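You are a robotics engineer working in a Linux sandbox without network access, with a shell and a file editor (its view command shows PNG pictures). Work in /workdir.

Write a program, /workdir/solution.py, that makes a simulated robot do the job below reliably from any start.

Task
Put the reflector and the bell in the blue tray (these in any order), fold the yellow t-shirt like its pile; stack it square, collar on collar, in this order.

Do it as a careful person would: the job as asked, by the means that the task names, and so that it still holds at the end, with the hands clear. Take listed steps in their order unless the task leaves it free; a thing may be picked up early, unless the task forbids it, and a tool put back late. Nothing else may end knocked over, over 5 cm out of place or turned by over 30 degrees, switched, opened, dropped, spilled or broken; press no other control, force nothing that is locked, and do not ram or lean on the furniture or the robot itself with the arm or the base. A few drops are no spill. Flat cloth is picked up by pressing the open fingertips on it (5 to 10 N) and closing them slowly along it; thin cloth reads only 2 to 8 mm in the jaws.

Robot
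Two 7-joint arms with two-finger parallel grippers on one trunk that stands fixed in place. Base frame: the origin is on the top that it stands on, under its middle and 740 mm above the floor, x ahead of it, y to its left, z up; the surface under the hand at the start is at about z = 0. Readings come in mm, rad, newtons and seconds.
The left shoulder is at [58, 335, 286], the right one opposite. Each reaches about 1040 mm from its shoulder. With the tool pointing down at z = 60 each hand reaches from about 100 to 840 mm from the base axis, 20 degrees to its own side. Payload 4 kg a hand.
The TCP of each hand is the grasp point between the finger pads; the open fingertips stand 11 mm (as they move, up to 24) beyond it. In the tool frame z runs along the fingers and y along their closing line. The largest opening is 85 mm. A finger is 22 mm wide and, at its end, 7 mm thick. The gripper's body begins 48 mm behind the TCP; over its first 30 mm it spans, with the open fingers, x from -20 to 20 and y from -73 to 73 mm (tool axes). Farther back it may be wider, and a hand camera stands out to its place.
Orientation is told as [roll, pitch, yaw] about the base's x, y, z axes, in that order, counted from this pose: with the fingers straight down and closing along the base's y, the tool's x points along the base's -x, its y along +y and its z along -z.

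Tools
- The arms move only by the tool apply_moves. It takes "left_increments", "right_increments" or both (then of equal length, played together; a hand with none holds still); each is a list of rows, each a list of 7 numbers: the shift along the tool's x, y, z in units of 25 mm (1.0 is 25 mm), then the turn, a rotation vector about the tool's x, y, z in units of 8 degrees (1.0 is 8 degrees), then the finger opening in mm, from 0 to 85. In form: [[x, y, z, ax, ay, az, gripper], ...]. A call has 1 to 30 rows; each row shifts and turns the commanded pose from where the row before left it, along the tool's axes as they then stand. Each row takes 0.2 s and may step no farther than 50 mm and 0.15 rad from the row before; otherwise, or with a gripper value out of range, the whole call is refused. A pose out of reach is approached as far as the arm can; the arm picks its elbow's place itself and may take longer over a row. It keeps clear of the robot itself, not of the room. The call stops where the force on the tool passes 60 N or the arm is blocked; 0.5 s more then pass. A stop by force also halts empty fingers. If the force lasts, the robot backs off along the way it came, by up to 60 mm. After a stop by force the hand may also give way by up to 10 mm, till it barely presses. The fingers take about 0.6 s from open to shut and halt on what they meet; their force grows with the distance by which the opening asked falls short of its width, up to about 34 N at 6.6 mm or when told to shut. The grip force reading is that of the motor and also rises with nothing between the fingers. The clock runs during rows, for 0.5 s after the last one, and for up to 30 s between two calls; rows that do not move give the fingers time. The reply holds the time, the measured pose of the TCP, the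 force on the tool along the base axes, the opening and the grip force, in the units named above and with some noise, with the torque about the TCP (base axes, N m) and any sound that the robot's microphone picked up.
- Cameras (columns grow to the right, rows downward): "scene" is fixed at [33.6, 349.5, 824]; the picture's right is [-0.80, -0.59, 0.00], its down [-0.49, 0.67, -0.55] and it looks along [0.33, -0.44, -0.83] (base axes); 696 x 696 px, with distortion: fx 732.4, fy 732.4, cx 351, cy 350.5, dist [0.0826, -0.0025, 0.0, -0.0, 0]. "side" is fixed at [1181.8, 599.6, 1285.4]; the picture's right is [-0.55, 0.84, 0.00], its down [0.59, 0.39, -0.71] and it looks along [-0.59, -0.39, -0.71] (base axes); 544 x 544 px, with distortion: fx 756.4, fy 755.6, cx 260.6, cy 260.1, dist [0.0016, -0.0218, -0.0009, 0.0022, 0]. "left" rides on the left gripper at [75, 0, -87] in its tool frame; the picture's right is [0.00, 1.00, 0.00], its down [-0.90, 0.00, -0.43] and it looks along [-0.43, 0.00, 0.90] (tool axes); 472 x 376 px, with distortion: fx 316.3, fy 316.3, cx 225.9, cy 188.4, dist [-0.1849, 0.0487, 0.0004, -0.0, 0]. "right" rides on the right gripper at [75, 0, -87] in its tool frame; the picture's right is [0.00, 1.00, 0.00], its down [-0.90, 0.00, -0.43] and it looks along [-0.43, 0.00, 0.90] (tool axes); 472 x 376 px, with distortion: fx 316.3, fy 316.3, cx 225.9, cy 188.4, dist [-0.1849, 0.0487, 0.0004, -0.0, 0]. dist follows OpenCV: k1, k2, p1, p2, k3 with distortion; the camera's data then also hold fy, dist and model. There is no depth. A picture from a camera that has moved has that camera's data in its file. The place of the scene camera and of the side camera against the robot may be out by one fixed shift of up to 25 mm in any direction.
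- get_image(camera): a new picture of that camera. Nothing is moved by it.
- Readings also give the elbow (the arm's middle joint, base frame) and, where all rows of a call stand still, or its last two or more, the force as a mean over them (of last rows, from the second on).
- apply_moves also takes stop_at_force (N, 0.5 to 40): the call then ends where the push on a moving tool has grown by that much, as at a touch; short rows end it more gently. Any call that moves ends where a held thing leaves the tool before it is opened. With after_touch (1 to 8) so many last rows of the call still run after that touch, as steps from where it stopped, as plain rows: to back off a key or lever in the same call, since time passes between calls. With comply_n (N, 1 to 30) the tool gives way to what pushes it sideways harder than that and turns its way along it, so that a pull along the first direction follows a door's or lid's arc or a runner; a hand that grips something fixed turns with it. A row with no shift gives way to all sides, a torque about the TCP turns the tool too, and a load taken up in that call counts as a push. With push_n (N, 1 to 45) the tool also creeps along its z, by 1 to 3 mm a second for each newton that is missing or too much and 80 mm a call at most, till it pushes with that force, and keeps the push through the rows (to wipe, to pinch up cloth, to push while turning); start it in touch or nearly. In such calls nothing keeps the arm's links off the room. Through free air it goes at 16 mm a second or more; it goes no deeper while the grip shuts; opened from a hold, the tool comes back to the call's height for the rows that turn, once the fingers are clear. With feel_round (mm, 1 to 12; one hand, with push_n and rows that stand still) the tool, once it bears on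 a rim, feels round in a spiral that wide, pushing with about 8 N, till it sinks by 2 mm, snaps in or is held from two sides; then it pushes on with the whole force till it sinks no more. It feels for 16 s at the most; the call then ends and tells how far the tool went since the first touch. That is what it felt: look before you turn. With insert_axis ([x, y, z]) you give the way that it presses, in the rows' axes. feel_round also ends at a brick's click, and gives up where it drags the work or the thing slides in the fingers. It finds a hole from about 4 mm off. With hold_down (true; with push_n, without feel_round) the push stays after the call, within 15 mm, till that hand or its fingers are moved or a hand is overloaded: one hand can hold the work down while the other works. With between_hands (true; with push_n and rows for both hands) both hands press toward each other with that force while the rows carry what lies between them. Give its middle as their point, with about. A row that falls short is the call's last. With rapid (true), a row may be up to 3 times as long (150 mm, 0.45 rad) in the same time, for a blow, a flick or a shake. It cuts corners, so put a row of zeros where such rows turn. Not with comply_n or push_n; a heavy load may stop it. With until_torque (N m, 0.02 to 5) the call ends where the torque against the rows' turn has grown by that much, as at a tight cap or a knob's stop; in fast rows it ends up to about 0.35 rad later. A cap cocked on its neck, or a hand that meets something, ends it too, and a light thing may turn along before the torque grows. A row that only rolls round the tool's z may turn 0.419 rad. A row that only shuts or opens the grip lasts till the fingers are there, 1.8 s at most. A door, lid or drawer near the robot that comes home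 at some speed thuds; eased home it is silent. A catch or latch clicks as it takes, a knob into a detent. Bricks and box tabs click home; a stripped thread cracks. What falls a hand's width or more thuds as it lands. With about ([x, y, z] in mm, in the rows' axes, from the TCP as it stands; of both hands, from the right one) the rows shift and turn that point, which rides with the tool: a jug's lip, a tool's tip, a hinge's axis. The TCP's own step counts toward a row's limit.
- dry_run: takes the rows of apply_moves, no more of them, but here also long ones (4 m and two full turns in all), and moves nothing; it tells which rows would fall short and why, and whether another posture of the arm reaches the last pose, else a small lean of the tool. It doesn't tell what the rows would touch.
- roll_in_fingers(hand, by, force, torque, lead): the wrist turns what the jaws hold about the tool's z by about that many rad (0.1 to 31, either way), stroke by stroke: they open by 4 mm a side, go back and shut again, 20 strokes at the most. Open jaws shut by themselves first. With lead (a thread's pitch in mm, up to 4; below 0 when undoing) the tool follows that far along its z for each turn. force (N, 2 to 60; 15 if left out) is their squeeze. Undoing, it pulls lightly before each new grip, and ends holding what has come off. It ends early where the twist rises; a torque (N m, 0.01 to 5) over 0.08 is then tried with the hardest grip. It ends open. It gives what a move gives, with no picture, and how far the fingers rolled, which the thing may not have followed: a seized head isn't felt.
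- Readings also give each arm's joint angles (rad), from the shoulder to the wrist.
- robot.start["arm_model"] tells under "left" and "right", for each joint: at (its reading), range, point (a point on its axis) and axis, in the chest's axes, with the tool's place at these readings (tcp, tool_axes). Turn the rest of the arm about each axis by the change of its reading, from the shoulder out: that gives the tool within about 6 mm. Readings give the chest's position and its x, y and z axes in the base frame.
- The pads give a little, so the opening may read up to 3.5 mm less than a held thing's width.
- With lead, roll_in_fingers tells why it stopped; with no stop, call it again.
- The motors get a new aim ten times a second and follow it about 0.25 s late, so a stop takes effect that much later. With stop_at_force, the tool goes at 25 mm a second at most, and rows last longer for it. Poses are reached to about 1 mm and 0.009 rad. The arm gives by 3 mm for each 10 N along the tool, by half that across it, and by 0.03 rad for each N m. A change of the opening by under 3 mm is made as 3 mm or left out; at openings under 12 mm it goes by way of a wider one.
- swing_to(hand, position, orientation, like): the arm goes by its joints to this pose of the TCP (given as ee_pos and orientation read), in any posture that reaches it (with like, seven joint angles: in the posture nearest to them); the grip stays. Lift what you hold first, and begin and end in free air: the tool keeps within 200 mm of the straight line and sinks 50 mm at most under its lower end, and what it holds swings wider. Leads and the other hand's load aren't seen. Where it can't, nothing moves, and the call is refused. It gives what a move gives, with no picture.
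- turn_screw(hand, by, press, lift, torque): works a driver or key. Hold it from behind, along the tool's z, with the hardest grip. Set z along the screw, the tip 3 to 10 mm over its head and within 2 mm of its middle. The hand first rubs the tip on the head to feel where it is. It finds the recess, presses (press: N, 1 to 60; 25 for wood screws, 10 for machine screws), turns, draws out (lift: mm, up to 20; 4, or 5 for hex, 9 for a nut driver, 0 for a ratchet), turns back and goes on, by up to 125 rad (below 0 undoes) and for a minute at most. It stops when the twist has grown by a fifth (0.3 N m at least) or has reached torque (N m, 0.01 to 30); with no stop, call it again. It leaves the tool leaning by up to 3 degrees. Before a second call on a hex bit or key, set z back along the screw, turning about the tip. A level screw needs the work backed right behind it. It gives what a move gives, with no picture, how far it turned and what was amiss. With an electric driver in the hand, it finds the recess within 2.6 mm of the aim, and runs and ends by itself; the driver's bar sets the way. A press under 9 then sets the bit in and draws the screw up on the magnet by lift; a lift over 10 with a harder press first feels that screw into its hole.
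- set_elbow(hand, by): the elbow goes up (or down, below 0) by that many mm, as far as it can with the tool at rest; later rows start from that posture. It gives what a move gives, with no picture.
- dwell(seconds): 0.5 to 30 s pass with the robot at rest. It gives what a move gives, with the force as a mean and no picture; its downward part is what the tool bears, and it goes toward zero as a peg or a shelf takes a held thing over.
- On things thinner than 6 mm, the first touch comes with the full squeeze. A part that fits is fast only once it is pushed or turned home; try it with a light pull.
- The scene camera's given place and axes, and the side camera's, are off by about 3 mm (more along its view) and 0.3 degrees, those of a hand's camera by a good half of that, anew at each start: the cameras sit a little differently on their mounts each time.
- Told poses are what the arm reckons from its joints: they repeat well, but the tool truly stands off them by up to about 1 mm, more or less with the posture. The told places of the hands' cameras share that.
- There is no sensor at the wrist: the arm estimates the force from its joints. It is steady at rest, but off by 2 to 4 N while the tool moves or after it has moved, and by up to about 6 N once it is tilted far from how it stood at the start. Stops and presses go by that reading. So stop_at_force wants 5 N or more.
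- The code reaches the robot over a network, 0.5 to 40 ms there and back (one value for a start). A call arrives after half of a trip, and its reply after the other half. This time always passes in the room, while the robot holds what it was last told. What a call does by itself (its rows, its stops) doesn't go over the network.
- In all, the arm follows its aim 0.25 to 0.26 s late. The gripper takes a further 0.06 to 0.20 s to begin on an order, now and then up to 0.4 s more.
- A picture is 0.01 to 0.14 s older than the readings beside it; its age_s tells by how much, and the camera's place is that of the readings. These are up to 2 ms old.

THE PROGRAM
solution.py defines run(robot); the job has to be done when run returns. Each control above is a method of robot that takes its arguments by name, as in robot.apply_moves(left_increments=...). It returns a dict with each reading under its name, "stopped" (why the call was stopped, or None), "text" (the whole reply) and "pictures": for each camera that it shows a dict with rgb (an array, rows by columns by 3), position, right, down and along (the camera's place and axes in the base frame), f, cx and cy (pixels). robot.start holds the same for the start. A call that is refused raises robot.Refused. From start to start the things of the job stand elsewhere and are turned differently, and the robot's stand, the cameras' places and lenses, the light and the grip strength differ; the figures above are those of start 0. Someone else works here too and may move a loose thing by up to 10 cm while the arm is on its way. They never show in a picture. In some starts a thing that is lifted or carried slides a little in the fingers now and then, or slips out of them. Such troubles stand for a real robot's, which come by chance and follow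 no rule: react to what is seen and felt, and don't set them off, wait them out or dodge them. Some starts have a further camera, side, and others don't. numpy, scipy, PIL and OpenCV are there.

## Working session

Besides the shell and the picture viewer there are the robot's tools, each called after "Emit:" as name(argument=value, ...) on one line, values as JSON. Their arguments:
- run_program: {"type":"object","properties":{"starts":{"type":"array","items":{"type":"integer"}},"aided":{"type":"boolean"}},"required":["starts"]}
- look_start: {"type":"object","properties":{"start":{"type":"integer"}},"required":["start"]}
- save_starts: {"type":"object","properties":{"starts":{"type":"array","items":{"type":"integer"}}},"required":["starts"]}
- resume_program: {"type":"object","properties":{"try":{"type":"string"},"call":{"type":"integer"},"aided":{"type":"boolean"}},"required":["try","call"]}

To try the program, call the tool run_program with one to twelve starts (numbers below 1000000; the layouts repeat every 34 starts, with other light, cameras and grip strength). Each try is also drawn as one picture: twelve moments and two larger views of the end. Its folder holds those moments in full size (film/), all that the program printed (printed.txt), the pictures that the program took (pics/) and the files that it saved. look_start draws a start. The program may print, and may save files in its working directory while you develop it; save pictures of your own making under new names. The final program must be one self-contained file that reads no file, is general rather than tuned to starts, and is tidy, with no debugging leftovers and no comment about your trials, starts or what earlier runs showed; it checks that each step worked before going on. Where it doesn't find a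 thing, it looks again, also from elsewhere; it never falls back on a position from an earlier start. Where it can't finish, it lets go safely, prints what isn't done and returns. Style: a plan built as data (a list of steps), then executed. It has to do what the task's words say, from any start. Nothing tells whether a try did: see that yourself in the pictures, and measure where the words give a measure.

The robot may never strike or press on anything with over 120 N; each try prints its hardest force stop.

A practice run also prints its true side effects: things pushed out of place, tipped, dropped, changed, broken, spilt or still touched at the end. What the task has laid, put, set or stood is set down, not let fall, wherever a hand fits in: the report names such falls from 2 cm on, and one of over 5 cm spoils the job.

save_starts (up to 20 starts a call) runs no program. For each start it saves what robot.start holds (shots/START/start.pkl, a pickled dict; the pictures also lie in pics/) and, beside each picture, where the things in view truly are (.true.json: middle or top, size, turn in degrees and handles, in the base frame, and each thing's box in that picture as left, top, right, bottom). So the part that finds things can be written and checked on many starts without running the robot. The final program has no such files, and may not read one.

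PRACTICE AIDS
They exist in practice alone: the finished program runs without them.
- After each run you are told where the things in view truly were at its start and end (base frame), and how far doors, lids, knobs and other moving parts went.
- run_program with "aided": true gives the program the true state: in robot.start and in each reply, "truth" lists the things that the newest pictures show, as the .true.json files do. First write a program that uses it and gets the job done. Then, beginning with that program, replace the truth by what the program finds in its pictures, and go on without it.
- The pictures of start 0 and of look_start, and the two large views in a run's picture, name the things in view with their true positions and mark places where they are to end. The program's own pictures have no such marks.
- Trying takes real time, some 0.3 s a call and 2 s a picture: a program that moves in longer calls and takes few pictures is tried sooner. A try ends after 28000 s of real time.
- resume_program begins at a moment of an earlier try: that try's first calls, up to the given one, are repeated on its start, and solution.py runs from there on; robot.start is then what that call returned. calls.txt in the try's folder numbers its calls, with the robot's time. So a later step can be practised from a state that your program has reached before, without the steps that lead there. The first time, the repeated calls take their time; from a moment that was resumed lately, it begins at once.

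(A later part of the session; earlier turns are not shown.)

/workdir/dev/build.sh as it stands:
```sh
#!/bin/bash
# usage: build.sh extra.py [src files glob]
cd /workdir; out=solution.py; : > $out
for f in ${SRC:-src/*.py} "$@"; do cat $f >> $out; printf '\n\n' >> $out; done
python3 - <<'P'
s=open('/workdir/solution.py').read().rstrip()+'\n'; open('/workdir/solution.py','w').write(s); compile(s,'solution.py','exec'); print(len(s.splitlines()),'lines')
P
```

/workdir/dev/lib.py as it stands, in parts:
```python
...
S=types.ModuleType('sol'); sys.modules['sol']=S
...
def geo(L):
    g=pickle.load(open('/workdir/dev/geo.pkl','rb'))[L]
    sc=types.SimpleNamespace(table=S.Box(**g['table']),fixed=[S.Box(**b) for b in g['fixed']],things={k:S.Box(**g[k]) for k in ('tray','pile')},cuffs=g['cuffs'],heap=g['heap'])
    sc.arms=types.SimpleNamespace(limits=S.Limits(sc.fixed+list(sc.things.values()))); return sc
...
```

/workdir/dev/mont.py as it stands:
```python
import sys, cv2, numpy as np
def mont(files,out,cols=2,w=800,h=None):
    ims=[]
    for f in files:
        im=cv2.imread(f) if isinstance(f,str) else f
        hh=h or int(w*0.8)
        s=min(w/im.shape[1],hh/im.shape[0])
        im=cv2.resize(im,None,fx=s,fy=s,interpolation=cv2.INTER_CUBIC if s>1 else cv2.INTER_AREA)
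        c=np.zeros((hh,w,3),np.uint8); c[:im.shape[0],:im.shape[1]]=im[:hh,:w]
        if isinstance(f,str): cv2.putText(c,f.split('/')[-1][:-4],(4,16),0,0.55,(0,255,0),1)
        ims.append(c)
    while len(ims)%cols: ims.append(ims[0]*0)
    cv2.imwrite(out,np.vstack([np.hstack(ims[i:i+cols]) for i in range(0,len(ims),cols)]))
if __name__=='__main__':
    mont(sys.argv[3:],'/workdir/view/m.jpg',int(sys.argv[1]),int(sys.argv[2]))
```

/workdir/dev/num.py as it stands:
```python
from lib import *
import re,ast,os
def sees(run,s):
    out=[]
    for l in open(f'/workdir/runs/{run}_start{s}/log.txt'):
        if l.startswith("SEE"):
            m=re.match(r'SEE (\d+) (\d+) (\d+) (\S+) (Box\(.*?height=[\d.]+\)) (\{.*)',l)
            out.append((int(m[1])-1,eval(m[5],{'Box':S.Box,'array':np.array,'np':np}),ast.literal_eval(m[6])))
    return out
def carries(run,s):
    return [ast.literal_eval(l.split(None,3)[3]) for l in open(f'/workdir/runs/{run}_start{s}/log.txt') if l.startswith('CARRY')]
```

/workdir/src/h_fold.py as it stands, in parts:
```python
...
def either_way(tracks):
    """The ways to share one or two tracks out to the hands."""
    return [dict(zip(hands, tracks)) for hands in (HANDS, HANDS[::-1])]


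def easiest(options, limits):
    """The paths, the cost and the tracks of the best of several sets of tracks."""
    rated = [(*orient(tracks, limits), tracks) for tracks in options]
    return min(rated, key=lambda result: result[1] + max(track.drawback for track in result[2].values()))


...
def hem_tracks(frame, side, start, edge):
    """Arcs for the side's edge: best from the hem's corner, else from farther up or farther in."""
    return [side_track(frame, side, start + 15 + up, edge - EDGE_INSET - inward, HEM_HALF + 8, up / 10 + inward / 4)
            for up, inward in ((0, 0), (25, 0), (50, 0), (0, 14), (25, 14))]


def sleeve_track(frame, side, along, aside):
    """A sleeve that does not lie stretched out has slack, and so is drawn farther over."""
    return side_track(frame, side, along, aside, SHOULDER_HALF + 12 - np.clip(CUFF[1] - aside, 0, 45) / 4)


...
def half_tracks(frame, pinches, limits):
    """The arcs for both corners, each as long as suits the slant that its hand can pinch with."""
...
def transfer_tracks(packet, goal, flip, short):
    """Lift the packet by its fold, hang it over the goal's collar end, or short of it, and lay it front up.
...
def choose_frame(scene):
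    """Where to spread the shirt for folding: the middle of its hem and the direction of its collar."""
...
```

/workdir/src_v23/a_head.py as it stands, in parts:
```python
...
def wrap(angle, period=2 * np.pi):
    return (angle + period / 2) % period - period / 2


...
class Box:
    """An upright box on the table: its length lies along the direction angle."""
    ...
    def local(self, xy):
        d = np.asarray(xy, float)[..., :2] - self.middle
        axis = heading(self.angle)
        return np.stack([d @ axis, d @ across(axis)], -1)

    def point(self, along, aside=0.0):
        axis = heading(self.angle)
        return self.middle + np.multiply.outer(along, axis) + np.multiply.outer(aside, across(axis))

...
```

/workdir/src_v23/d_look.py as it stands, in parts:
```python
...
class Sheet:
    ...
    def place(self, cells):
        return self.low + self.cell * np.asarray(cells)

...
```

```bash
cd /workdir/dev; cat > /tmp/g1.py <<'P'
from lib import *
for L in range(34):
    sc=geo(L); place=S.choose_frame(sc); out=[]
    for length in (229,432):
        packet=S.Box(place.point(432-length/2),place.angle,length,176)
        goal=S.Box(place.point(max(220,length/2+35)),place.angle+np.pi,0,0)
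        out.append(S.easiest([S.transfer_tracks(packet,goal,True,s) for s in (-25,-5,15)],sc.arms.limits)[1])
    pile=sc.things['pile']; packet=S.Box(place.point(432-229/2),place.angle,229,176)
    out.append(S.easiest([S.transfer_tracks(packet,pile,True,s) for s in (-25,-5,15)],sc.arms.limits)[1])
    st=S.Box(pile.middle,pile.angle,229,176,42); goal=S.Box(place.point(220),place.angle+np.pi,0,0)
    out.append(S.easiest([S.transfer_tracks(st,goal,False,s) for s in (-25,-5,15)],sc.arms.limits)[1])
    for side in (1,-1):
        sl=[S.sleeve_track(place,side,*np.subtract(S.CUFF,12))]
        p,c,t=S.easiest([sh for h in S.hem_tracks(place,side,0,158) for sh in S.either_way(sl+[h])],sc.arms.limits)
        out+= [c,max(x.drawback for x in t.values())]
    t=S.half_tracks(place,np.array([[26,57],[26,-57.]]),sc.arms.limits); p,c,_=S.easiest([t],sc.arms.limits)
    sl=[S.wrap(place.angle-q[0,3]-np.pi/2,np.pi)*np.sign(place.local(q[0])[1]) for q in p.values()]
    print(L,np.round(out,1),'half',round(c,1),np.round(sl,2),flush=True)
P
export OMP_NUM_THREADS=1; time PYTHONPATH=. python3 /tmp/g1.py
```

```text
Traceback (most recent call last):
  File "/tmp/g1.py", line 1, in <module>
    from lib import *
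  File "/workdir/dev/lib.py", line 1, in <module>
    import sys, glob, pickle, types, numpy as np, cv2
ModuleNotFoundError: No module named 'cv2'

real	0m0.094s
user	0m0.077s
sys	0m0.013s
```

```bash
cd /workdir/dev; echo $PYTHONPATH; cp /tmp/g1.py g1.py; export OMP_NUM_THREADS=1; time python3 g1.py
```

```text
0 [ 4.4 21.7 10.5  1.8  0.3  0.   4.4  0. ] half 4.9 [0.82 0.04]
1 [ 5.9 16.5  6.1  1.8  0.4  0.   0.1  0. ] half 5.8 [0.3  0.82]
2 [ 8.  73.6 28.3  4.1  0.6  0.   2.8  0. ] half 4.0 [-1.01 -1.53]
3 [ 2.6 41.3  6.2  2.6  0.5  0.   3.2  0. ] half 5.5 [0.82 0.56]
4 [ 6.6 66.  20.4  4.1  0.5  0.   0.4  0. ] half 2.9 [ 1.35 -1.01]
5 [ 5.5 26.  10.3 14.9  0.3  0.   0.3  0. ] half 4.2 [ 1.09 -0.22]
6 [ 1.7 49.3  2.7  2.4  1.1  0.   3.4  0. ] half 3.2 [1.09 0.3 ]
7 [ 4.7 22.8  8.3  2.   0.4  0.   0.1  0. ] half 3.9 [0.82 0.3 ]
8 [ 6.4 23.6 15.8  2.   0.2  0.   0.3  0. ] half 4.9 [-0.22  1.09]
9 [ 5.7 27.4 10.4  4.9  0.3  0.   0.3  0. ] half 5.3 [ 1.09 -0.22]
10 [ 2.5 17.1  7.8  4.1  2.   0.   0.3  0. ] half 2.8 [0.3  0.82]
11 [ 1.8 42.2  2.9  4.6  0.9  0.   4.3  0. ] half 3.4 [1.09 0.3 ]
12 [ 2.6 41.5  3.7  3.2  0.5  0.   3.2  0. ] half 5.5 [0.82 0.56]
13 [ 3.2 81.9 15.7  2.7  2.3  2.5  0.6  0. ] half 2.5 [ 1.09 -1.01]
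14 [ 4.8 15.   7.1  2.   0.1  0.   0.2  0. ] half 5.4 [0.82 0.3 ]
15 [ 6.  52.3 14.7  3.1  0.6  0.   0.4  0. ] half 3.6 [ 1.09 -1.01]
16 [ 3.  14.9  8.6 13.5  0.8  0.   0.3  0. ] half 3.1 [0.3 0.3]
17 [ 3.3 29.2  8.6  2.   0.8  0.   0.4  0. ] half 3.1 [ 0.56 -1.01]
18 [ 3.8 23.3  9.8  2.9  0.3  0.   0.4  0. ] half 5.2 [0.82 0.3 ]
19 [ 6.2 37.7 17.5 19.3  0.3  0.   0.3  0. ] half 5.1 [1.09 0.04]
20 [ 6.6 79.2 25.5  4.2  1.3  0.   1.1  3.5] half 3.2 [-1.53 -1.01]
21 [ 6.  52.3 23.4  3.5  0.6  0.   0.4  0. ] half 3.6 [ 1.09 -1.01]
Still running in the background as job /tmp/bash_jobs.1000/6bf7930fffaf (pid 10959).
```

```bash
kill -- -$(cat /tmp/bash_jobs.1000/6bf7930fffaf/pid); cd /workdir; rm -rf src_v24; cp -r src src_v24; dev/build.sh dev/hooks.py dev/x9.py
```

```text
1909 lines
```

Emit:
run_program(starts=[632,644,614,616,625,627,629,620,617,638,645,636], aided=true)

```text
start 632: the program ran to its end; ended at 345 s after 139 calls; force stops 0; side effects: none; picture: runs/024_start632/film.png
truly, at the start (base frame, mm): reflector middle [321.0, -139.0, 12.0], turned -86.0 degrees; club tray top [165.0, -135.0, 4.0], turned 90.0 degrees; bell middle [336.0, -285.0, 18.0], turned 7.0 degrees; yellow t-shirt middle [278.0, 177.0, 32.0], its own corners (two of the hem, then the upper outer ends) [[363.0, 153.0, 2.0], [290.0, 168.0, 2.0], [271.0, 286.0, 1.0], [305.0, 85.0, 1.0]], the middle of its top edge [205.0, 230.0, 2.0], 21% lying open
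truly, at the end (base frame, mm): reflector middle [127.0, -136.0, 16.0], turned 0.0 degrees; club tray top [165.0, -135.0, 4.0], turned 90.0 degrees; bell middle [208.0, -137.0, 22.0], turned -1.0 degrees; yellow t-shirt middle [144.0, 573.0, 53.0], its own corners (two of the hem, then the upper outer ends) [[68.0, 582.0, 52.0], [95.0, 641.0, 45.0], [76.0, 570.0, 58.0], [114.0, 609.0, 54.0]], the middle of its top edge [22.0, 612.0, 43.0], 31% lying open

PASS 1 [2.7, 5.1] [2.4, 2.4] [5.1, 0.0] LOST [3.6, 3.3] [2.7, 3.3] [3.3, 3.3] [7.5, 7.5] | neck,chest,juts [12.0, -26.0] [6.0, -17.0] [8.0, 8.0, 1.0, 14.0] top 74.0 | neck,chest,juts [18.0, -11.0] [6.0, -6.0] [15.0, 6.0, 5.0, 13.0] top 74.0 The job is done.

start 644: the program ran to its end; ended at 408 s after 154 calls; force stops 0; side effects: none; picture: runs/024_start644/film.png
truly, at the start (base frame, mm): reflector middle [380.0, -439.0, 12.0], turned 178.0 degrees; club tray top [215.0, -485.0, 4.0], turned 90.0 degrees; bell middle [382.0, -571.0, 18.0], turned -122.0 degrees; yellow t-shirt middle [255.0, -143.0, 32.0], its own corners (two of the hem, then the upper outer ends) [[343.0, -135.0, 2.0], [270.0, -147.0, 2.0], [210.0, -44.0, 1.0], [314.0, -219.0, 1.0]], the middle of its top edge [168.0, -120.0, 2.0], 21% lying open; blue tray middle [215.0, -485.0, 18.0], turned 90.0 degrees; folded yellow t-shirt middle [321.0, 206.0, 31.0], turned 89.0 degrees
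truly, at the end (base frame, mm): reflector middle [178.0, -484.0, 16.0], turned -180.0 degrees; club tray top [215.0, -485.0, 4.0], turned 90.0 degrees; bell middle [249.0, -484.0, 22.0], turned -179.0 degrees; yellow t-shirt middle [328.0, 203.0, 55.0], its own corners (two of the hem, then the upper outer ends) [[247.0, 137.0, 46.0], [271.0, 221.0, 45.0], [275.0, 204.0, 59.0], [279.0, 238.0, 52.0]], the middle of its top edge [196.0, 206.0, 41.0], 29% lying open; folded yellow t-shirt middle [321.0, 207.0, 31.0], turned 88.0 degrees; folded yellow t-shirt middle [323.0, 217.0, 10.0], turned 85.0 degrees

PASS 1 [3.5, 4.5] [3.8, 3.5] [4.5, 0.0] LOST [5.6, 2.1] [3.1, 3.8] [7.3, 3.8] [7.7, 8.4] | neck,chest,juts [15.0, 26.0] [19.0, 9.0] [22.0, 5.0, 15.0, 4.0] top 79.0 | neck,chest,juts [17.0, 6.0] [19.0, -3.0] [23.0, 5.0, 7.0, 5.0] top 80.0 The job is done.

start 614: the program ran to its end; ended at 363 s after 154 calls; force stops 0; side effects: none; picture: runs/024_start614/film.png
truly, at the start (base frame, mm): reflector middle [368.0, -67.0, 12.0], turned 177.0 degrees; club tray top [165.0, -185.0, 4.0], turned 90.0 degrees; bell middle [204.0, -316.0, 18.0], turned -159.0 degrees; yellow t-shirt middle [258.0, 105.0, 32.0], its own corners (two of the hem, then the upper outer ends) [[346.0, 108.0, 2.0], [272.0, 100.0, 2.0], [218.0, 206.0, 1.0], [312.0, 26.0, 1.0]], the middle of its top edge [172.0, 133.0, 2.0], 21% lying open
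truly, at the end (base frame, mm): reflector middle [205.0, -184.0, 16.0], turned -90.0 degrees; club tray top [165.0, -185.0, 4.0], turned 90.0 degrees; bell middle [123.0, -187.0, 22.0], turned -179.0 degrees; yellow t-shirt middle [205.0, 549.0, 55.0], its own corners (two of the hem, then the upper outer ends) [[126.0, 518.0, 44.0], [159.0, 568.0, 44.0], [138.0, 530.0, 54.0], [149.0, 581.0, 43.0]], the middle of its top edge [81.0, 533.0, 43.0], 30% lying open
SETBACK put_in_tray the reflector is not in the fingers

PASS 1 [4.8, 2.0] [2.4, 3.3] [2.0, 6.4] [4.8, 2.4] [2.0, 3.3] [8.4, 6.8] | neck,chest,juts [6.0, 41.0] [10.0, 13.0] [11.0, 6.0, 15.0, 14.0] top 74.0 | neck,chest,juts [8.0, 19.0] [12.0, 5.0] [19.0, 6.0, 15.0, 14.0] top 80.0 | neck,chest,juts [11.0, 12.0] [13.0, 3.0] [19.0, 6.0, 11.0, 14.0] top 86.0 The job is done.

start 616: the program ran to its end; ended at 810 s after 292 calls; force stops 0; side effects: none; picture: runs/024_start616/film.png
truly, at the start (base frame, mm): reflector middle [348.0, -14.0, 12.0], turned -123.0 degrees; club tray top [215.0, -185.0, 4.0], turned 90.0 degrees; bell middle [376.0, -150.0, 18.0], turned 2.0 degrees; yellow t-shirt middle [354.0, 156.0, 32.0], its own corners (two of the hem, then the upper outer ends) [[437.0, 185.0, 2.0], [369.0, 156.0, 2.0], [285.0, 240.0, 1.0], [429.0, 96.0, 1.0]], the middle of its top edge [263.0, 157.0, 2.0], 21% lying open; blue tray middle [215.0, -185.0, 18.0], turned 90.0 degrees
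truly, at the end (base frame, mm): reflector middle [254.0, -186.0, 16.0], turned -179.0 degrees; club tray top [215.0, -185.0, 4.0], turned 90.0 degrees; bell middle [182.0, -186.0, 22.0], turned -7.0 degrees; yellow t-shirt middle [232.0, 534.0, 55.0], its own corners (two of the hem, then the upper outer ends) [[176.0, 486.0, 52.0], [156.0, 610.0, 41.0], [192.0, 632.0, 62.0], [192.0, 562.0, 51.0]], the middle of its top edge [110.0, 508.0, 43.0], 28% lying open; folded yellow t-shirt middle [220.0, 515.0, 31.0], turned 95.0 degrees; folded yellow t-shirt middle [218.0, 521.0, 10.0], turned 92.0 degrees

PASS 1 [5.8, 5.8] [7.2, 2.5] LOST [2.2, 6.1] [3.2, 2.9] [2.5, 2.5] [2.2, 3.6] [2.5, 2.2] [3.6, 2.2] [5.0, 1.4] SETBACK spread_shirt the shirt does not lie flat
[6.1, 4.3] [2.5, 2.9] [2.2, 2.5] [2.9, 4.0] [6.1, 3.2] [6.8, 6.1] [3.2, 6.8] [2.9, 7.6] [2.9, 2.9] [1.1, 6.5] LOST [6.8, 8.3] [7.6, 9.4] | neck,chest,juts [-2.0, 33.0] [2.0, 17.0] [2.0, 5.0, 3.0, 17.0] top 82.0 | neck,chest,juts [2.0, -0.0] [9.0, 11.0] [4.0, 5.0, 1.0, 34.0] top 79.0 SETBACK square_up the shirt does not lie square on the pile

PASS 2 TOO MANY

start 625: the program ran to its end; ended at 344 s after 133 calls; force stops 0; side effects: none; picture: runs/024_start625/film.png
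truly, at the start (base frame, mm): reflector middle [309.0, 96.0, 12.0], turned -123.0 degrees; club tray top [215.0, -85.0, 4.0], turned 90.0 degrees; bell middle [368.0, -131.0, 18.0], turned 152.0 degrees; yellow t-shirt middle [359.0, 277.0, 32.0], its own corners (two of the hem, then the upper outer ends) [[444.0, 302.0, 2.0], [374.0, 276.0, 2.0], [295.0, 366.0, 1.0], [431.0, 214.0, 1.0]], the middle of its top edge [269.0, 284.0, 2.0], 21% lying open; blue tray middle [215.0, -85.0, 18.0], turned 90.0 degrees; folded yellow t-shirt middle [158.0, 526.0, 31.0], turned 74.0 degrees; folded yellow t-shirt middle [162.0, 534.0, 10.0], turned 72.0 degrees
truly, at the end (base frame, mm): reflector middle [176.0, -88.0, 16.0], turned -1.0 degrees; club tray top [215.0, -85.0, 4.0], turned 90.0 degrees; bell middle [248.0, -85.0, 22.0], turned -179.0 degrees; yellow t-shirt middle [193.0, 515.0, 53.0], its own corners (two of the hem, then the upper outer ends) [[108.0, 495.0, 43.0], [147.0, 533.0, 51.0], [129.0, 491.0, 61.0], [145.0, 560.0, 46.0]], the middle of its top edge [64.0, 541.0, 43.0], 30% lying open

PASS 1 [4.8, 2.4] [5.2, 2.0] [4.3, 3.6] [4.3, 2.4] [6.4, 5.6] [8.4, 7.6] | neck,chest,juts [-12.0, 14.0] [-9.0, 5.0] [-6.0, 23.0, 17.0, 14.0] top 74.0 | neck,chest,juts [-13.0, 7.0] [-12.0, 0.0] [-3.0, 24.0, 15.0, 15.0] top 73.0 The job is done.

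start 627: the program ran to its end; ended at 342 s after 138 calls; force stops 0; side effects: none; picture: runs/024_start627/film.png
truly, at the start (base frame, mm): reflector middle [403.0, -10.0, 12.0], turned 180.0 degrees; club tray top [215.0, -185.0, 4.0], turned 90.0 degrees; bell middle [415.0, -177.0, 18.0], turned -65.0 degrees; yellow t-shirt middle [213.0, 173.0, 32.0], its own corners (two of the hem, then the upper outer ends) [[299.0, 156.0, 2.0], [226.0, 165.0, 2.0], [196.0, 281.0, 1.0], [248.0, 84.0, 1.0]], the middle of its top edge [135.0, 220.0, 2.0], 21% lying open; blue tray middle [215.0, -185.0, 18.0], turned 90.0 degrees
truly, at the end (base frame, mm): reflector middle [177.0, -185.0, 16.0], turned -180.0 degrees; club tray top [215.0, -185.0, 4.0], turned 90.0 degrees; bell middle [258.0, -186.0, 22.0], turned -5.0 degrees; yellow t-shirt middle [196.0, 540.0, 54.0], its own corners (two of the hem, then the upper outer ends) [[119.0, 561.0, 49.0], [150.0, 608.0, 50.0], [125.0, 529.0, 59.0], [179.0, 564.0, 50.0]], the middle of its top edge [89.0, 598.0, 43.0], 29% lying open; blue tray middle [215.0, -185.0, 18.0], turned 90.0 degrees

PASS 1 [2.4, 4.8] [1.6, 4.8] [2.4, 2.4] [2.4, 3.6] [1.6, 2.8] [6.4, 7.2] | neck,chest,juts [4.0, 22.0] [3.0, 9.0] [7.0, 12.0, 9.0, 12.0] top 75.0 | neck,chest,juts [3.0, 1.0] [6.0, 3.0] [7.0, 12.0, 4.0, 12.0] top 78.0 The job is done.

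start 629: the program ran to its end; ended at 322 s after 132 calls; force stops 0; side effects: none; picture: runs/024_start629/film.png
truly, at the start (base frame, mm): reflector middle [493.0, -18.0, 12.0], turned 17.0 degrees; club tray top [265.0, -135.0, 4.0], turned 90.0 degrees; bell middle [484.0, 93.0, 18.0], turned 120.0 degrees; yellow t-shirt middle [335.0, 258.0, 32.0], its own corners (two of the hem, then the upper outer ends) [[412.0, 301.0, 2.0], [350.0, 261.0, 2.0], [253.0, 330.0, 1.0], [419.0, 213.0, 1.0]], the middle of its top edge [246.0, 244.0, 2.0], 21% lying open; blue tray middle [265.0, -135.0, 18.0], turned 90.0 degrees; folded yellow t-shirt middle [349.0, 478.0, 31.0], turned 58.0 degrees; folded yellow t-shirt middle [356.0, 480.0, 10.0], turned 56.0 degrees
truly, at the end (base frame, mm): reflector middle [226.0, -136.0, 16.0], turned -1.0 degrees; club tray top [265.0, -135.0, 4.0], turned 90.0 degrees; bell middle [295.0, -137.0, 22.0], turned 179.0 degrees; yellow t-shirt middle [352.0, 470.0, 55.0], its own corners (two of the hem, then the upper outer ends) [[262.0, 482.0, 47.0], [315.0, 555.0, 48.0], [307.0, 454.0, 63.0], [333.0, 493.0, 49.0]], the middle of its top edge [252.0, 527.0, 43.0], 28% lying open; folded yellow t-shirt middle [349.0, 478.0, 31.0], turned 58.0 degrees; blue tray middle [265.0, -135.0, 18.0], turned 90.0 degrees

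PASS 1 [2.5, 2.5] [1.7, 4.5] [2.5, 1.7] [5.3, 2.8] [2.5, 4.5] [8.4, 6.7] | neck,chest,juts [-2.0, 44.0] [3.0, 20.0] [0.0, 8.0, 27.0, 5.0] top 75.0 | neck,chest,juts [7.0, 5.0] [8.0, 6.0] [11.0, 7.0, 5.0, 5.0] top 77.0 The job is done.

start 620: the program ran to its end; ended at 361 s after 152 calls; force stops 0; side effects: none; picture: runs/024_start620/film.png
truly, at the start (base frame, mm): reflector middle [236.0, -61.0, 12.0], turned 111.0 degrees; club tray top [341.0, -317.0, 4.0], turned -93.0 degrees; bell middle [432.0, -192.0, 18.0], turned -145.0 degrees; yellow t-shirt middle [395.0, 74.0, 32.0], its own corners (two of the hem, then the upper outer ends) [[480.0, 99.0, 2.0], [410.0, 74.0, 2.0], [331.0, 163.0, 1.0], [467.0, 11.0, 1.0]], the middle of its top edge [305.0, 81.0, 2.0], 21% lying open; blue tray middle [341.0, -317.0, 18.0], turned -93.0 degrees
truly, at the end (base frame, mm): reflector middle [304.0, -316.0, 16.0], turned 177.0 degrees; club tray top [341.0, -317.0, 4.0], turned -93.0 degrees; bell middle [375.0, -321.0, 22.0], turned -179.0 degrees; yellow t-shirt middle [268.0, 412.0, 54.0], its own corners (two of the hem, then the upper outer ends) [[186.0, 424.0, 43.0], [229.0, 474.0, 51.0], [203.0, 413.0, 55.0], [222.0, 459.0, 59.0]], the middle of its top edge [158.0, 466.0, 33.0], 29% lying open; blue tray middle [341.0, -317.0, 18.0], turned -93.0 degrees; folded yellow t-shirt middle [267.0, 410.0, 31.0], turned 62.0 degrees; folded yellow t-shirt middle [274.0, 412.0, 10.0], turned 60.0 degrees
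SETBACK put_in_tray the move ended early: stopped in row 7 (left hand): the held thing left the tool; the commanded pose is now the measured one

PASS 1 [4.9, 2.4] [3.1, 2.1] [4.5, 2.4] [2.4, 2.8] [2.4, 5.6] [6.3, 7.7] | neck,chest,juts [17.0, 24.0] [26.0, 6.0] [19.0, 9.0, 14.0, 14.0] top 78.0 | neck,chest,juts [18.0, 1.0] [26.0, -2.0] [18.0, 8.0, 8.0, 15.0] top 77.0 The job is done.

start 617: the program ran to its end; ended at 329 s after 132 calls; force stops 0; side effects: none; picture: runs/024_start617/film.png
truly, at the start (base frame, mm): reflector middle [477.0, -72.0, 12.0], turned 125.0 degrees; club tray top [265.0, -185.0, 4.0], turned 90.0 degrees; bell middle [476.0, -249.0, 18.0], turned 114.0 degrees; yellow t-shirt middle [346.0, 207.0, 32.0], its own corners (two of the hem, then the upper outer ends) [[434.0, 210.0, 2.0], [360.0, 202.0, 2.0], [306.0, 308.0, 1.0], [400.0, 128.0, 1.0]], the middle of its top edge [260.0, 235.0, 2.0], 21% lying open; blue tray middle [265.0, -185.0, 18.0], turned 90.0 degrees
truly, at the end (base frame, mm): reflector middle [225.0, -184.0, 16.0], turned -179.0 degrees; club tray top [265.0, -185.0, 4.0], turned 90.0 degrees; bell middle [295.0, -186.0, 22.0], turned 180.0 degrees; yellow t-shirt middle [371.0, 495.0, 54.0], its own corners (two of the hem, then the upper outer ends) [[315.0, 433.0, 45.0], [299.0, 534.0, 45.0], [355.0, 446.0, 64.0], [307.0, 507.0, 43.0]], the middle of its top edge [246.0, 444.0, 43.0], 29% lying open; folded yellow t-shirt middle [351.0, 493.0, 31.0], turned 110.0 degrees; folded yellow t-shirt middle [349.0, 499.0, 10.0], turned 108.0 degrees; blue tray middle [265.0, -185.0, 18.0], turned 90.0 degrees

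PASS 1 [2.9, 2.2] [1.4, 2.2] [2.5, 2.2] [2.9, 2.5] [2.2, 2.5] [7.2, 7.6] | neck,chest,juts [-3.0, 25.0] [3.0, 11.0] [9.0, 18.0, 21.0, 5.0] top 75.0 | neck,chest,juts [-1.0, 5.0] [4.0, 1.0] [8.0, 15.0, 13.0, 5.0] top 79.0 The job is done.

start 638: the program ran to its end; ended at 322 s after 125 calls; force stops 0; side effects: none; picture: runs/024_start638/film.png
truly, at the start (base frame, mm): reflector middle [325.0, -130.0, 12.0], turned 116.0 degrees; club tray top [165.0, -135.0, 4.0], turned 90.0 degrees; bell middle [259.0, -271.0, 18.0], turned 70.0 degrees; yellow t-shirt middle [279.0, 207.0, 32.0], its own corners (two of the hem, then the upper outer ends) [[361.0, 238.0, 2.0], [294.0, 207.0, 2.0], [208.0, 289.0, 1.0], [356.0, 149.0, 1.0]], the middle of its top edge [188.0, 205.0, 2.0], 21% lying open; blue tray middle [165.0, -135.0, 18.0], turned 90.0 degrees
truly, at the end (base frame, mm): reflector middle [127.0, -136.0, 16.0], turned 180.0 degrees; club tray top [165.0, -135.0, 4.0], turned 90.0 degrees; bell middle [211.0, -136.0, 22.0], turned 0.0 degrees; yellow t-shirt middle [143.0, 547.0, 56.0], its own corners (two of the hem, then the upper outer ends) [[96.0, 465.0, 44.0], [72.0, 553.0, 44.0], [114.0, 497.0, 57.0], [104.0, 527.0, 46.0]], the middle of its top edge [38.0, 500.0, 43.0], 28% lying open

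PASS 1 [3.5, 2.4] [2.4, 3.5] [2.4, 2.4] [4.3, 2.7] [6.5, 2.7] [6.8, 7.3] | neck,chest,juts [-9.0, 9.0] [-3.0, 3.0] [-17.0, 21.0, 14.0, 13.0] top 79.0 The job is done.

start 645: the program ran to its end; ended at 354 s after 144 calls; force stops 0; side effects: none; picture: runs/024_start645/film.png
truly, at the start (base frame, mm): reflector middle [350.0, -209.0, 12.0], turned 72.0 degrees; club tray top [215.0, -285.0, 4.0], turned 90.0 degrees; bell middle [404.0, -365.0, 18.0], turned -47.0 degrees; yellow t-shirt middle [301.0, -8.0, 32.0], its own corners (two of the hem, then the upper outer ends) [[388.0, 6.0, 2.0], [316.0, -11.0, 2.0], [249.0, 87.0, 1.0], [365.0, -79.0, 1.0]], the middle of its top edge [212.0, 9.0, 2.0], 21% lying open
truly, at the end (base frame, mm): reflector middle [183.0, -286.0, 16.0], turned 179.0 degrees; club tray top [215.0, -285.0, 4.0], turned 90.0 degrees; bell middle [259.0, -288.0, 22.0], turned -1.0 degrees; yellow t-shirt middle [285.0, 333.0, 53.0], its own corners (two of the hem, then the upper outer ends) [[207.0, 279.0, 50.0], [207.0, 352.0, 50.0], [221.0, 372.0, 54.0], [247.0, 327.0, 54.0]], the middle of its top edge [166.0, 291.0, 43.0], 31% lying open; folded yellow t-shirt middle [271.0, 327.0, 31.0], turned 104.0 degrees; folded yellow t-shirt middle [269.0, 329.0, 10.0], turned 102.0 degrees; blue tray middle [215.0, -285.0, 18.0], turned 90.0 degrees

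PASS 1 [4.2, 3.0] [1.5, 4.9] [3.0, 2.3] [1.9, 3.0] [1.9, 3.0] [7.2, 8.0] | neck,chest,juts [-2.0, 19.0] [5.0, 7.0] [8.0, 13.0, 20.0, 16.0] top 73.0 | neck,chest,juts [-0.0, 7.0] [2.0, 3.0] [10.0, 13.0, 14.0, 16.0] top 73.0 The job is done.

start 636: the program ran to its end; ended at 343 s after 137 calls; force stops 0; side effects: none; picture: runs/024_start636/film.png
truly, at the start (base frame, mm): reflector middle [445.0, -173.0, 12.0], turned -47.0 degrees; club tray top [299.0, -207.0, 4.0], turned -157.0 degrees; bell middle [332.0, -14.0, 18.0], turned 18.0 degrees; yellow t-shirt middle [287.0, 139.0, 32.0], its own corners (two of the hem, then the upper outer ends) [[370.0, 111.0, 2.0], [298.0, 130.0, 2.0], [285.0, 248.0, 1.0], [309.0, 46.0, 1.0]], the middle of its top edge [216.0, 196.0, 2.0], 21% lying open; blue tray middle [299.0, -207.0, 18.0], turned -157.0 degrees
truly, at the end (base frame, mm): reflector middle [284.0, -171.0, 16.0], turned -67.0 degrees; club tray top [299.0, -207.0, 4.0], turned -157.0 degrees; bell middle [315.0, -235.0, 22.0], turned 66.0 degrees; yellow t-shirt middle [291.0, 432.0, 54.0], its own corners (two of the hem, then the upper outer ends) [[193.0, 387.0, 50.0], [223.0, 469.0, 52.0], [243.0, 433.0, 55.0], [243.0, 462.0, 51.0]], the middle of its top edge [169.0, 445.0, 42.0], 28% lying open; folded yellow t-shirt middle [283.0, 437.0, 31.0], turned 82.0 degrees; blue tray middle [299.0, -207.0, 18.0], turned -157.0 degrees; folded yellow t-shirt middle [286.0, 451.0, 10.0], turned 80.0 degrees

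PASS 1 [2.8, 2.4] [2.8, 2.4] [3.2, 2.0] [2.4, 6.0] [3.2, 2.8] [7.2, 6.0] | neck,chest,juts [9.0, 25.0] [10.0, 5.0] [12.0, 9.0, 19.0, 14.0] top 74.0 | neck,chest,juts [10.0, 6.0] [11.0, -2.0] [12.0, 10.0, 13.0, 15.0] top 77.0 The job is done.
```

```bash
cd /workdir/dev; export OMP_NUM_THREADS=1; cat ins.py; K=0,1 C=6 W=300 python3 ins.py 024 632 644 614 616 625 627 629 620 617 638 645 636
```

```text
# ins.py RUN starts: the inspection views (first view of each inspection) in the true pile's frame
from num import *
from final import pile_truth,crop
run=sys.argv[1]; W=int(os.environ.get('W',330)); ims=[]; which=[int(k) for k in os.environ.get('K','0').split(',')]
for s in sys.argv[2:]:
    V=views(run,s); p=pile_truth(V,s)
    I=[int(l.split()[1])-2 for l in open(f'/workdir/runs/{run}_start{s}/log.txt') if l.startswith('INSPECT')]
    ks=[k+j for k in I for j in (0,1)]
    for w in which:
        if w>=len(ks): continue
        v=V[ks[w]]; T=v.truth['yellow t-shirt']; im,to=crop(v,p,58.,W,170); cv2.polylines(im,[to(p.corners())],True,(0,255,0),1)
        for c in T['own_corners'][:2]: cv2.circle(im,tuple(map(int,to(np.array(c)))),3,(255,0,0),-1)
        text(im,f"{s}.{w} top {T['top_z']:.0f}",s=.5); ims.append(im)
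        print(s,w,'neck',(p.local(T['neck'])-[114.5,0]).round(),'corners',p.local(np.array(T['corners'])).round().astype(int).tolist(),'size',T.get('size'))
show(ims,int(os.environ.get('C',5)),W,W)
632 0 neck [ -5. -23.] corners [[90, 69], [-105, 87], [-123, -83], [108, -102]] size None
632 1 neck [ -5. -23.] corners [[90, 69], [-105, 87], [-123, -83], [108, -102]] size None
644 0 neck [ 4. 25.] corners [[137, -27], [93, 109], [-111, 80], [-108, -79]] size None
644 1 neck [ 4. 25.] corners [[137, -27], [93, 109], [-111, 80], [-108, -79]] size None
614 0 neck [-10.  32.] corners [[101, -86], [115, 86], [-112, 73], [-112, -86]] size None
614 1 neck [-10.  32.] corners [[101, -86], [115, 86], [-112, 73], [-112, -86]] size None
616 0 neck [-10.  27.] corners [[107, -52], [107, 80], [-107, 87], [-108, -84]] size None
616 1 neck [-10.  27.] corners [[107, -52], [107, 80], [-107, 87], [-108, -84]] size None
625 0 neck [-23.  17.] corners [[61, 109], [-137, 77], [-134, -91], [108, -36]] size None
625 1 neck [-23.  17.] corners [[61, 109], [-137, 77], [-134, -91], [108, -36]] size None
627 0 neck [-9. 16.] corners [[86, 104], [-111, 87], [-111, -79], [104, -69]] size None
627 1 neck [-9. 16.] corners [[86, 104], [-111, 87], [-111, -79], [104, -69]] size None
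629 0 neck [-16.  39.] corners [[75, 122], [-117, 85], [-94, -79], [104, -49]] size None
629 1 neck [-16.  39.] corners [[75, 122], [-117, 85], [-94, -79], [104, -49]] size None
620 0 neck [ 7. 21.] corners [[98, 108], [-109, 71], [-98, -84], [113, -85]] size None
620 1 neck [ 7. 21.] corners [[98, 108], [-109, 71], [-98, -84], [113, -85]] size None
617 0 neck [-3. 28.] corners [[107, -55], [85, 113], [-126, 81], [-107, -86]] size None
617 1 neck [-3. 28.] corners [[107, -55], [85, 113], [-126, 81], [-107, -86]] size None
638 0 neck [-25.   0.] corners [[78, -95], [64, 105], [-120, 77], [-118, -90]] size None
638 1 neck [-25.   0.] corners [[78, -95], [64, 105], [-120, 77], [-118, -90]] size None
645 0 neck [-10.  19.] corners [[109, -66], [67, 112], [-121, 78], [-121, -83]] size None
645 1 neck [-10.  19.] corners [[109, -66], [67, 112], [-121, 78], [-121, -83]] size None
636 0 neck [-5. 23.] corners [[118, -52], [83, 115], [-111, 78], [-104, -86]] size None
636 1 neck [-5. 23.] corners [[118, -52], [83, 115], [-111, 78], [-104, -86]] size None
```

```bash
cd /workdir/dev; export OMP_NUM_THREADS=1; K=-2,-1 C=6 W=300 python3 ins.py 024 632 644 614 616 625 627 629 620 617 638 645 636 | awk 'NR%2'; cd ../runs; for s in 632 644 614 616 625 627 629 620 617 638 645 636; do echo $s $(stat -c %y 024_start$s/v001.pkl | cut -c12-19) $(stat -c %y 024_start$s/log.txt | cut -c12-19) $(stat -c %y 024_start$s/film.png | cut -c12-19); done
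```

```text
632 -2 neck [ 2. -4.] corners [[96, 80], [-108, 88], [-119, -83], [114, -84]] size None
644 -2 neck [10.  5.] corners [[124, -65], [95, 100], [-104, 80], [-111, -80]] size None
614 -2 neck [-2. 10.] corners [[109, -98], [90, 108], [-101, 78], [-114, -87]] size None
616 -2 neck [-4. -3.] corners [[103, -81], [116, 50], [-93, 83], [-113, -84]] size None
625 -2 neck [-20.  11.] corners [[65, 106], [-136, 76], [-134, -91], [110, -41]] size None
627 -2 neck [-6.  2.] corners [[85, 100], [-115, 77], [-113, -79], [108, -76]] size None
629 -2 neck [-6. 10.] corners [[83, 106], [-105, 84], [-101, -81], [104, -79]] size None
620 -2 neck [8. 2.] corners [[102, 98], [-104, 70], [-102, -85], [114, -98]] size None
617 -2 neck [ 1. 10.] corners [[103, -77], [86, 104], [-118, 81], [-108, -86]] size None
638 -2 neck [-25.   0.] corners [[78, -95], [64, 105], [-120, 77], [-118, -90]] size None
645 -2 neck [-4. 10.] corners [[109, -78], [73, 107], [-113, 84], [-123, -83]] size None
636 -2 neck [-0.  8.] corners [[123, -62], [82, 111], [-108, 78], [-104, -86]] size None
632 09:36:32 10:08:24 00:00:00
644 09:37:32 10:08:58 00:00:00
614 09:37:31 10:07:47 00:00:00
616 09:36:29 10:44:52 00:00:00
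625 09:37:26 10:07:46 00:00:00
627 09:36:32 10:07:34 00:00:00
629 09:36:34 10:08:09 00:00:00
620 09:36:30 10:06:53 00:00:00
617 09:37:31 10:07:35 00:00:00
638 09:37:29 10:06:41 00:00:00
645 09:37:31 10:07:57 00:00:00
636 09:36:31 10:07:14 00:00:00
```

View /workdir/view/m.jpg

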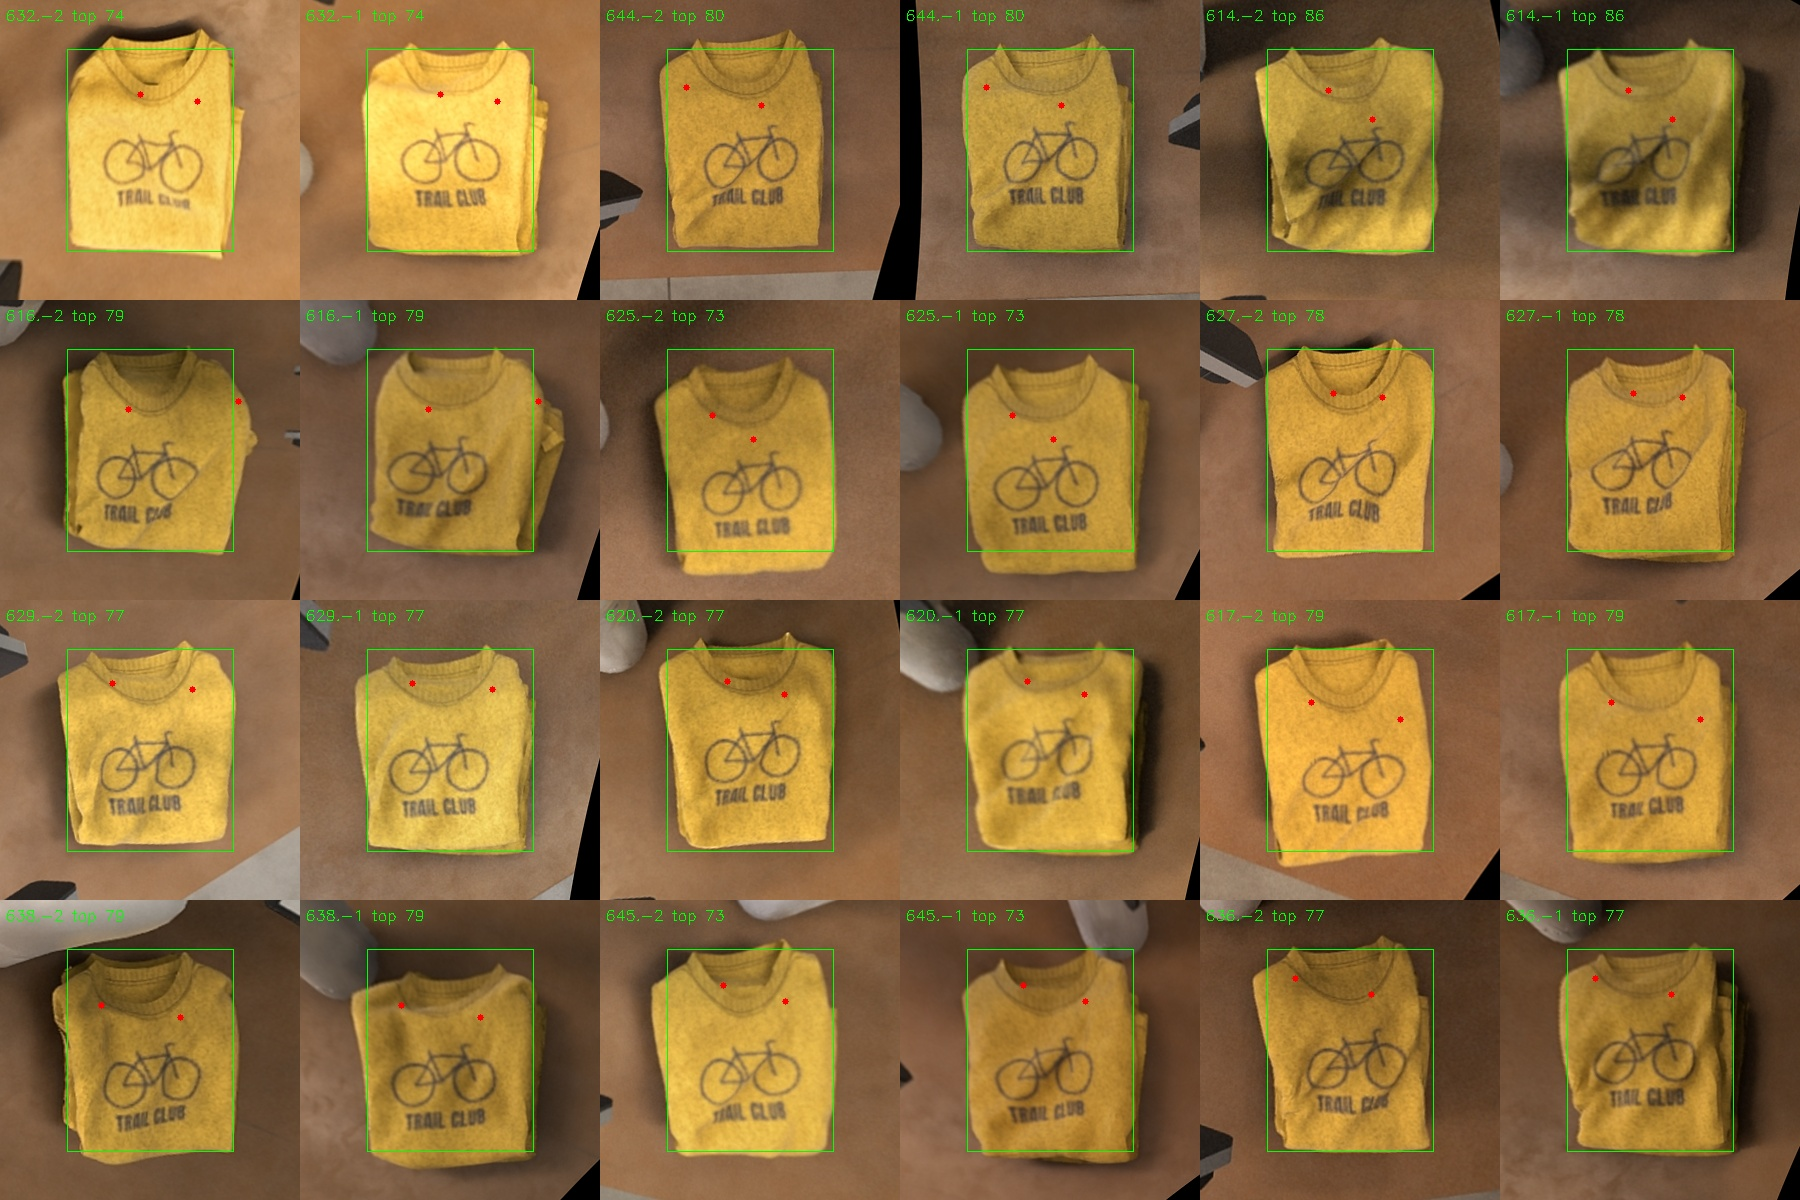

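```bash
cd /workdir/dev; cat rg.py; cat hg.py; cat pk.py; cat num.py | head -40; cat rec.py
```

```text
# what the neck's and hem's offsets on the pile depend on
from num import *
from final import pile_truth
R=[]
for d in sorted(sum([glob.glob(f'/workdir/runs/{r}_start*') for r in sys.argv[1:]],[])):
    run,s=d.split('/')[-1].split('_start'); L=open(d+'/log.txt').read().split('\n')
    I=[int(l.split()[1])-1 for l in L if l.startswith('INSPECT')]
    if not I: continue
    V=views(run,s); p=pile_truth(V,s); i0=next(k for k,l in enumerate(L) if l.startswith('INSPECT')); k,fr,T=sees(run,s)[sum(l.startswith('SEE') for l in L[:i0])-1]; c=S.Cloth([V[k]],np.array(T['centre'][:2]),14.)
    C=carries(run,s)[sum(l.startswith('CARRY') for l in L[:i0])-1]; pin=fr.local(np.array([C[h][:2] for h in S.HANDS])); mid=pin[:,1].mean()
    al,asd=fr.local(c.sheet.xy[c.mask]).T
    f=[al[np.abs(asd-a)<8].min() for a in pin[:,1]]
    w=[(asd[np.abs(al-a)<5].max()+asd[np.abs(al-a)<5].min())/2-mid for a in (min(f)+35,min(f)+150)]; e=c.ends(fr,75)[1]; sd=c.sides(fr,e-float(os.environ.get('A',45)),e-float(os.environ.get('B',25))); w[1]=(sd[1]-sd[-1])/2-mid
    th=[np.degrees(S.wrap(np.radians(C[h][3]+90)-fr.angle,np.pi)) for h in S.HANDS]
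    F=V[I[0]].truth['yellow t-shirt']; n=p.local(F['neck']); hem=p.local(np.array(F['own_corners'][:2]))[:,1]
    end=p.local(np.array([C[h][6:8] for h in S.HANDS])).mean(0)
    n0=fr.local(T['neck'])[1]-mid
    R.append([f[0]-f[1],n0,w[0],w[1],*th,-n[1]+end[1],-hem.min(),-hem.max(),n[0]-114.5,end[0],end[1],np.degrees(S.wrap(p.angle+np.pi-fr.angle))])
    if os.environ.get('V'): print(run,s,'tilt %.0f neck0 %.0f mids %.0f %.0f th %.0f %.0f | neck %.0f hemL %.0f hemR %.0f along %.0f end %.0f %.0f turn %.0f'%tuple(R[-1]))
R=np.array(R); np.save('/tmp/R.npy',R)
def fit(cols,y):
    A=np.c_[R[:,cols],np.ones(len(R))]; b=np.linalg.lstsq(A,R[:,y],rcond=None)[0]; print(cols,y,b.round(2),'res',(R[:,y]-A@b).std().round(1),'of',R[:,y].std().round(1))
for cols in ([0],[0,1],[0,1,4,5],[0,2,3],[0,1,2,3,4,5]): fit(cols,6)
fit([3],1); fit([3],6); fit([0,3],6); fit([0,3,5],6)
# hg.py RUNS: half fold geometry against the bend
from num import *
from final import pile_truth
R=[]
for d in sorted(sum([glob.glob(f'/workdir/runs/{r}_start*') for r in sys.argv[1:]],[])):
    run,s=d.split('/')[-1].split('_start'); L=open(d+'/log.txt').read().split('\n')
    try: i=next(k for k,l in enumerate(L) if l.startswith('STEP fold the shirt in half')); j=next(k for k,l in enumerate(L) if l.startswith('STEP stack'))
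    except StopIteration: continue
    if sum(l.startswith('CARRY ') for l in L[i:j])!=1: continue
    V=views(run,s); E=sees(run,s)
    c=next(l for l in L[i:] if l.startswith('CARRY ')); C=ast.literal_eval(c.split(None,3)[3]); st=pickle.load(open(f'{d}/state{int(c.split()[1]):03d}.pkl','rb'))
    fr=S.Box(**st['frame']); n=sum(l.startswith('SEE') for l in L[:j]); T=E[n][2]; c1=S.Cloth([V[E[n][0]]],np.array(T['centre'][:2]),14.)
    Q=sorted(C.values(),key=lambda q:-fr.local(np.array(q[:2]))[1]); ax=S.heading(fr.angle)
    mirror=np.mean([fr.local(np.array(q[k:k+2]))[0] for q in Q for k in (0,6)])
    th=[np.degrees(S.wrap(np.radians(q[3]+90)-fr.angle,np.pi)) for q in Q]
    al,asd=fr.local(c1.sheet.xy[c1.mask]).T; f=[al[np.abs(asd-a)<8].min()-mirror for a in (55,-55)]
    I=[int(l.split()[1])-1 for l in L if l.startswith('INSPECT')]; ln=np.nan
    if I:
        p=pile_truth(V,s); F=V[I[0]].truth['yellow t-shirt']; cs=np.sort(p.local(np.array(F['corners']))[:,0]); ln=p.local(F['neck'])[0]-cs[:2].mean()
    R.append([*f,*th,*[np.dot(q[4:6],ax) for q in Q],*[np.dot(q[10:12],ax) for q in Q],T['top_z'],mirror+np.mean(f),ln])
    print(run,s,'x %3.0f'%fr.middle[0],'bend %3.0f %3.0f closing %4.0f %4.0f lean0 %4.0f %4.0f lean1 %4.0f %4.0f top %3.0f fold %3.0f len %3.0f'%tuple(R[-1]),'sum %.0f'%(R[-1][-1]+R[-1][-2]))
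np.save('/tmp/H.npy',R)
# pk.py RUN starts: strip and packet before the transfer, in the frame
from num import *
run=sys.argv[1]; W=int(os.environ.get('W',300)); ims=[]
for s in sys.argv[2:]:
    V=views(run,s); L=open(f'/workdir/runs/{run}_start{s}/log.txt').read().split('\n')
    i=next(k for k,l in enumerate(L) if l.startswith('STEP stack')); n=sum(l.startswith('SEE') for l in L[:i]); E=sees(run,s)
    fr=E[n][1]
    for k,_,T in E[n-1:n+1]:
        v=V[k]; a=np.linspace(470,-20,W*49//30); b=np.linspace(150,-150,W)
        P=np.dstack([fr.point(a[:,None]+0*b[None],b[None]+0*a[:,None]),np.full((len(a),W),10. if k==E[n-1][0] else 20.)])
        im=cv2.remap(v.rgb,v.pixels(P).astype(np.float32),None,cv2.INTER_CUBIC)
        to=lambda p:(int((150-fr.local(p)[1])*W/300),int((470-fr.local(p)[0])*W/300))
        for j,p in enumerate(T['own_corners']+[T['neck']]): cv2.circle(im,to(np.array(p)),3,[(255,0,0),(0,0,255),(255,255,255),(0,0,0),(0,255,0)][j],-1)
        text(im,f"{s} top {T['top_z']:.0f}",s=.5); ims.append(im)
    print(s,[fr.local(np.array(p)).round().tolist()+[p[2]] for p in T['own_corners']+[T['neck']]])
show(ims,int(os.environ.get("C",6)),W,W*49//30)
from lib import *
import re,ast,os
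def sees(run,s):
    out=[]
    for l in open(f'/workdir/runs/{run}_start{s}/log.txt'):
        if l.startswith("SEE"):
            m=re.match(r'SEE (\d+) (\d+) (\d+) (\S+) (Box\(.*?height=[\d.]+\)) (\{.*)',l)
            out.append((int(m[1])-1,eval(m[5],{'Box':S.Box,'array':np.array,'np':np}),ast.literal_eval(m[6])))
    return out
def carries(run,s):
    return [ast.literal_eval(l.split(None,3)[3]) for l in open(f'/workdir/runs/{run}_start{s}/log.txt') if l.startswith('CARRY')]
# rec.py RUN starts: the views of the later spreading steps with the pinches that followed
from num import *
run=sys.argv[1]; W=int(os.environ.get('W',220)); C=int(os.environ.get('C',8)); ims=[]
for s in sys.argv[2:]:
    V=views(run,s); L=open(f'/workdir/runs/{run}_start{s}/log.txt').read().split('\n'); on=False; last=None; n=0; cur=None; E=iter(sees(run,s)); k0=len(ims)
    for l in L:
        if l.startswith('STEP'): n+=l.startswith('STEP spread'); on=l.startswith('STEP spread') and n>int(os.environ.get('SKIP',1))
        if l.startswith('SEE'):
            k,fr,T=next(E); new=k!=last; last=k if on else None
            if on and new:
                sh=S.Sheet.around(np.array(T['centre'][:2]),330,660/W); cur=np.ascontiguousarray(V[k].top(sh,8.)[0]); ims.append(cur)
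                for j,p in enumerate(T['own_corners']+[T['neck']]): dot(cur,sh,p[:2],[(255,0,0),(255,0,0),(255,255,255),(255,255,255),(0,255,0)][j],2)
                text(cur,f"{s} {T['lies_open']}",s=.45,at=(3,12))
        if on and cur is not None and l.startswith('CARRY '):
            for q in ast.literal_eval(l.split(None,3)[3]).values(): cv2.circle(cur,tuple(map(int,px(sh,q[:2]))),5,(0,0,255),1)
        if on and cur is not None and (l.startswith('CARRIED False') or l.startswith('SETBACK')): text(cur,'X' if l[0]=='C' else l[-22:],s=.4,at=(3,W-5-14*(l[0]=='C')))
show(ims,C,W,W)
```

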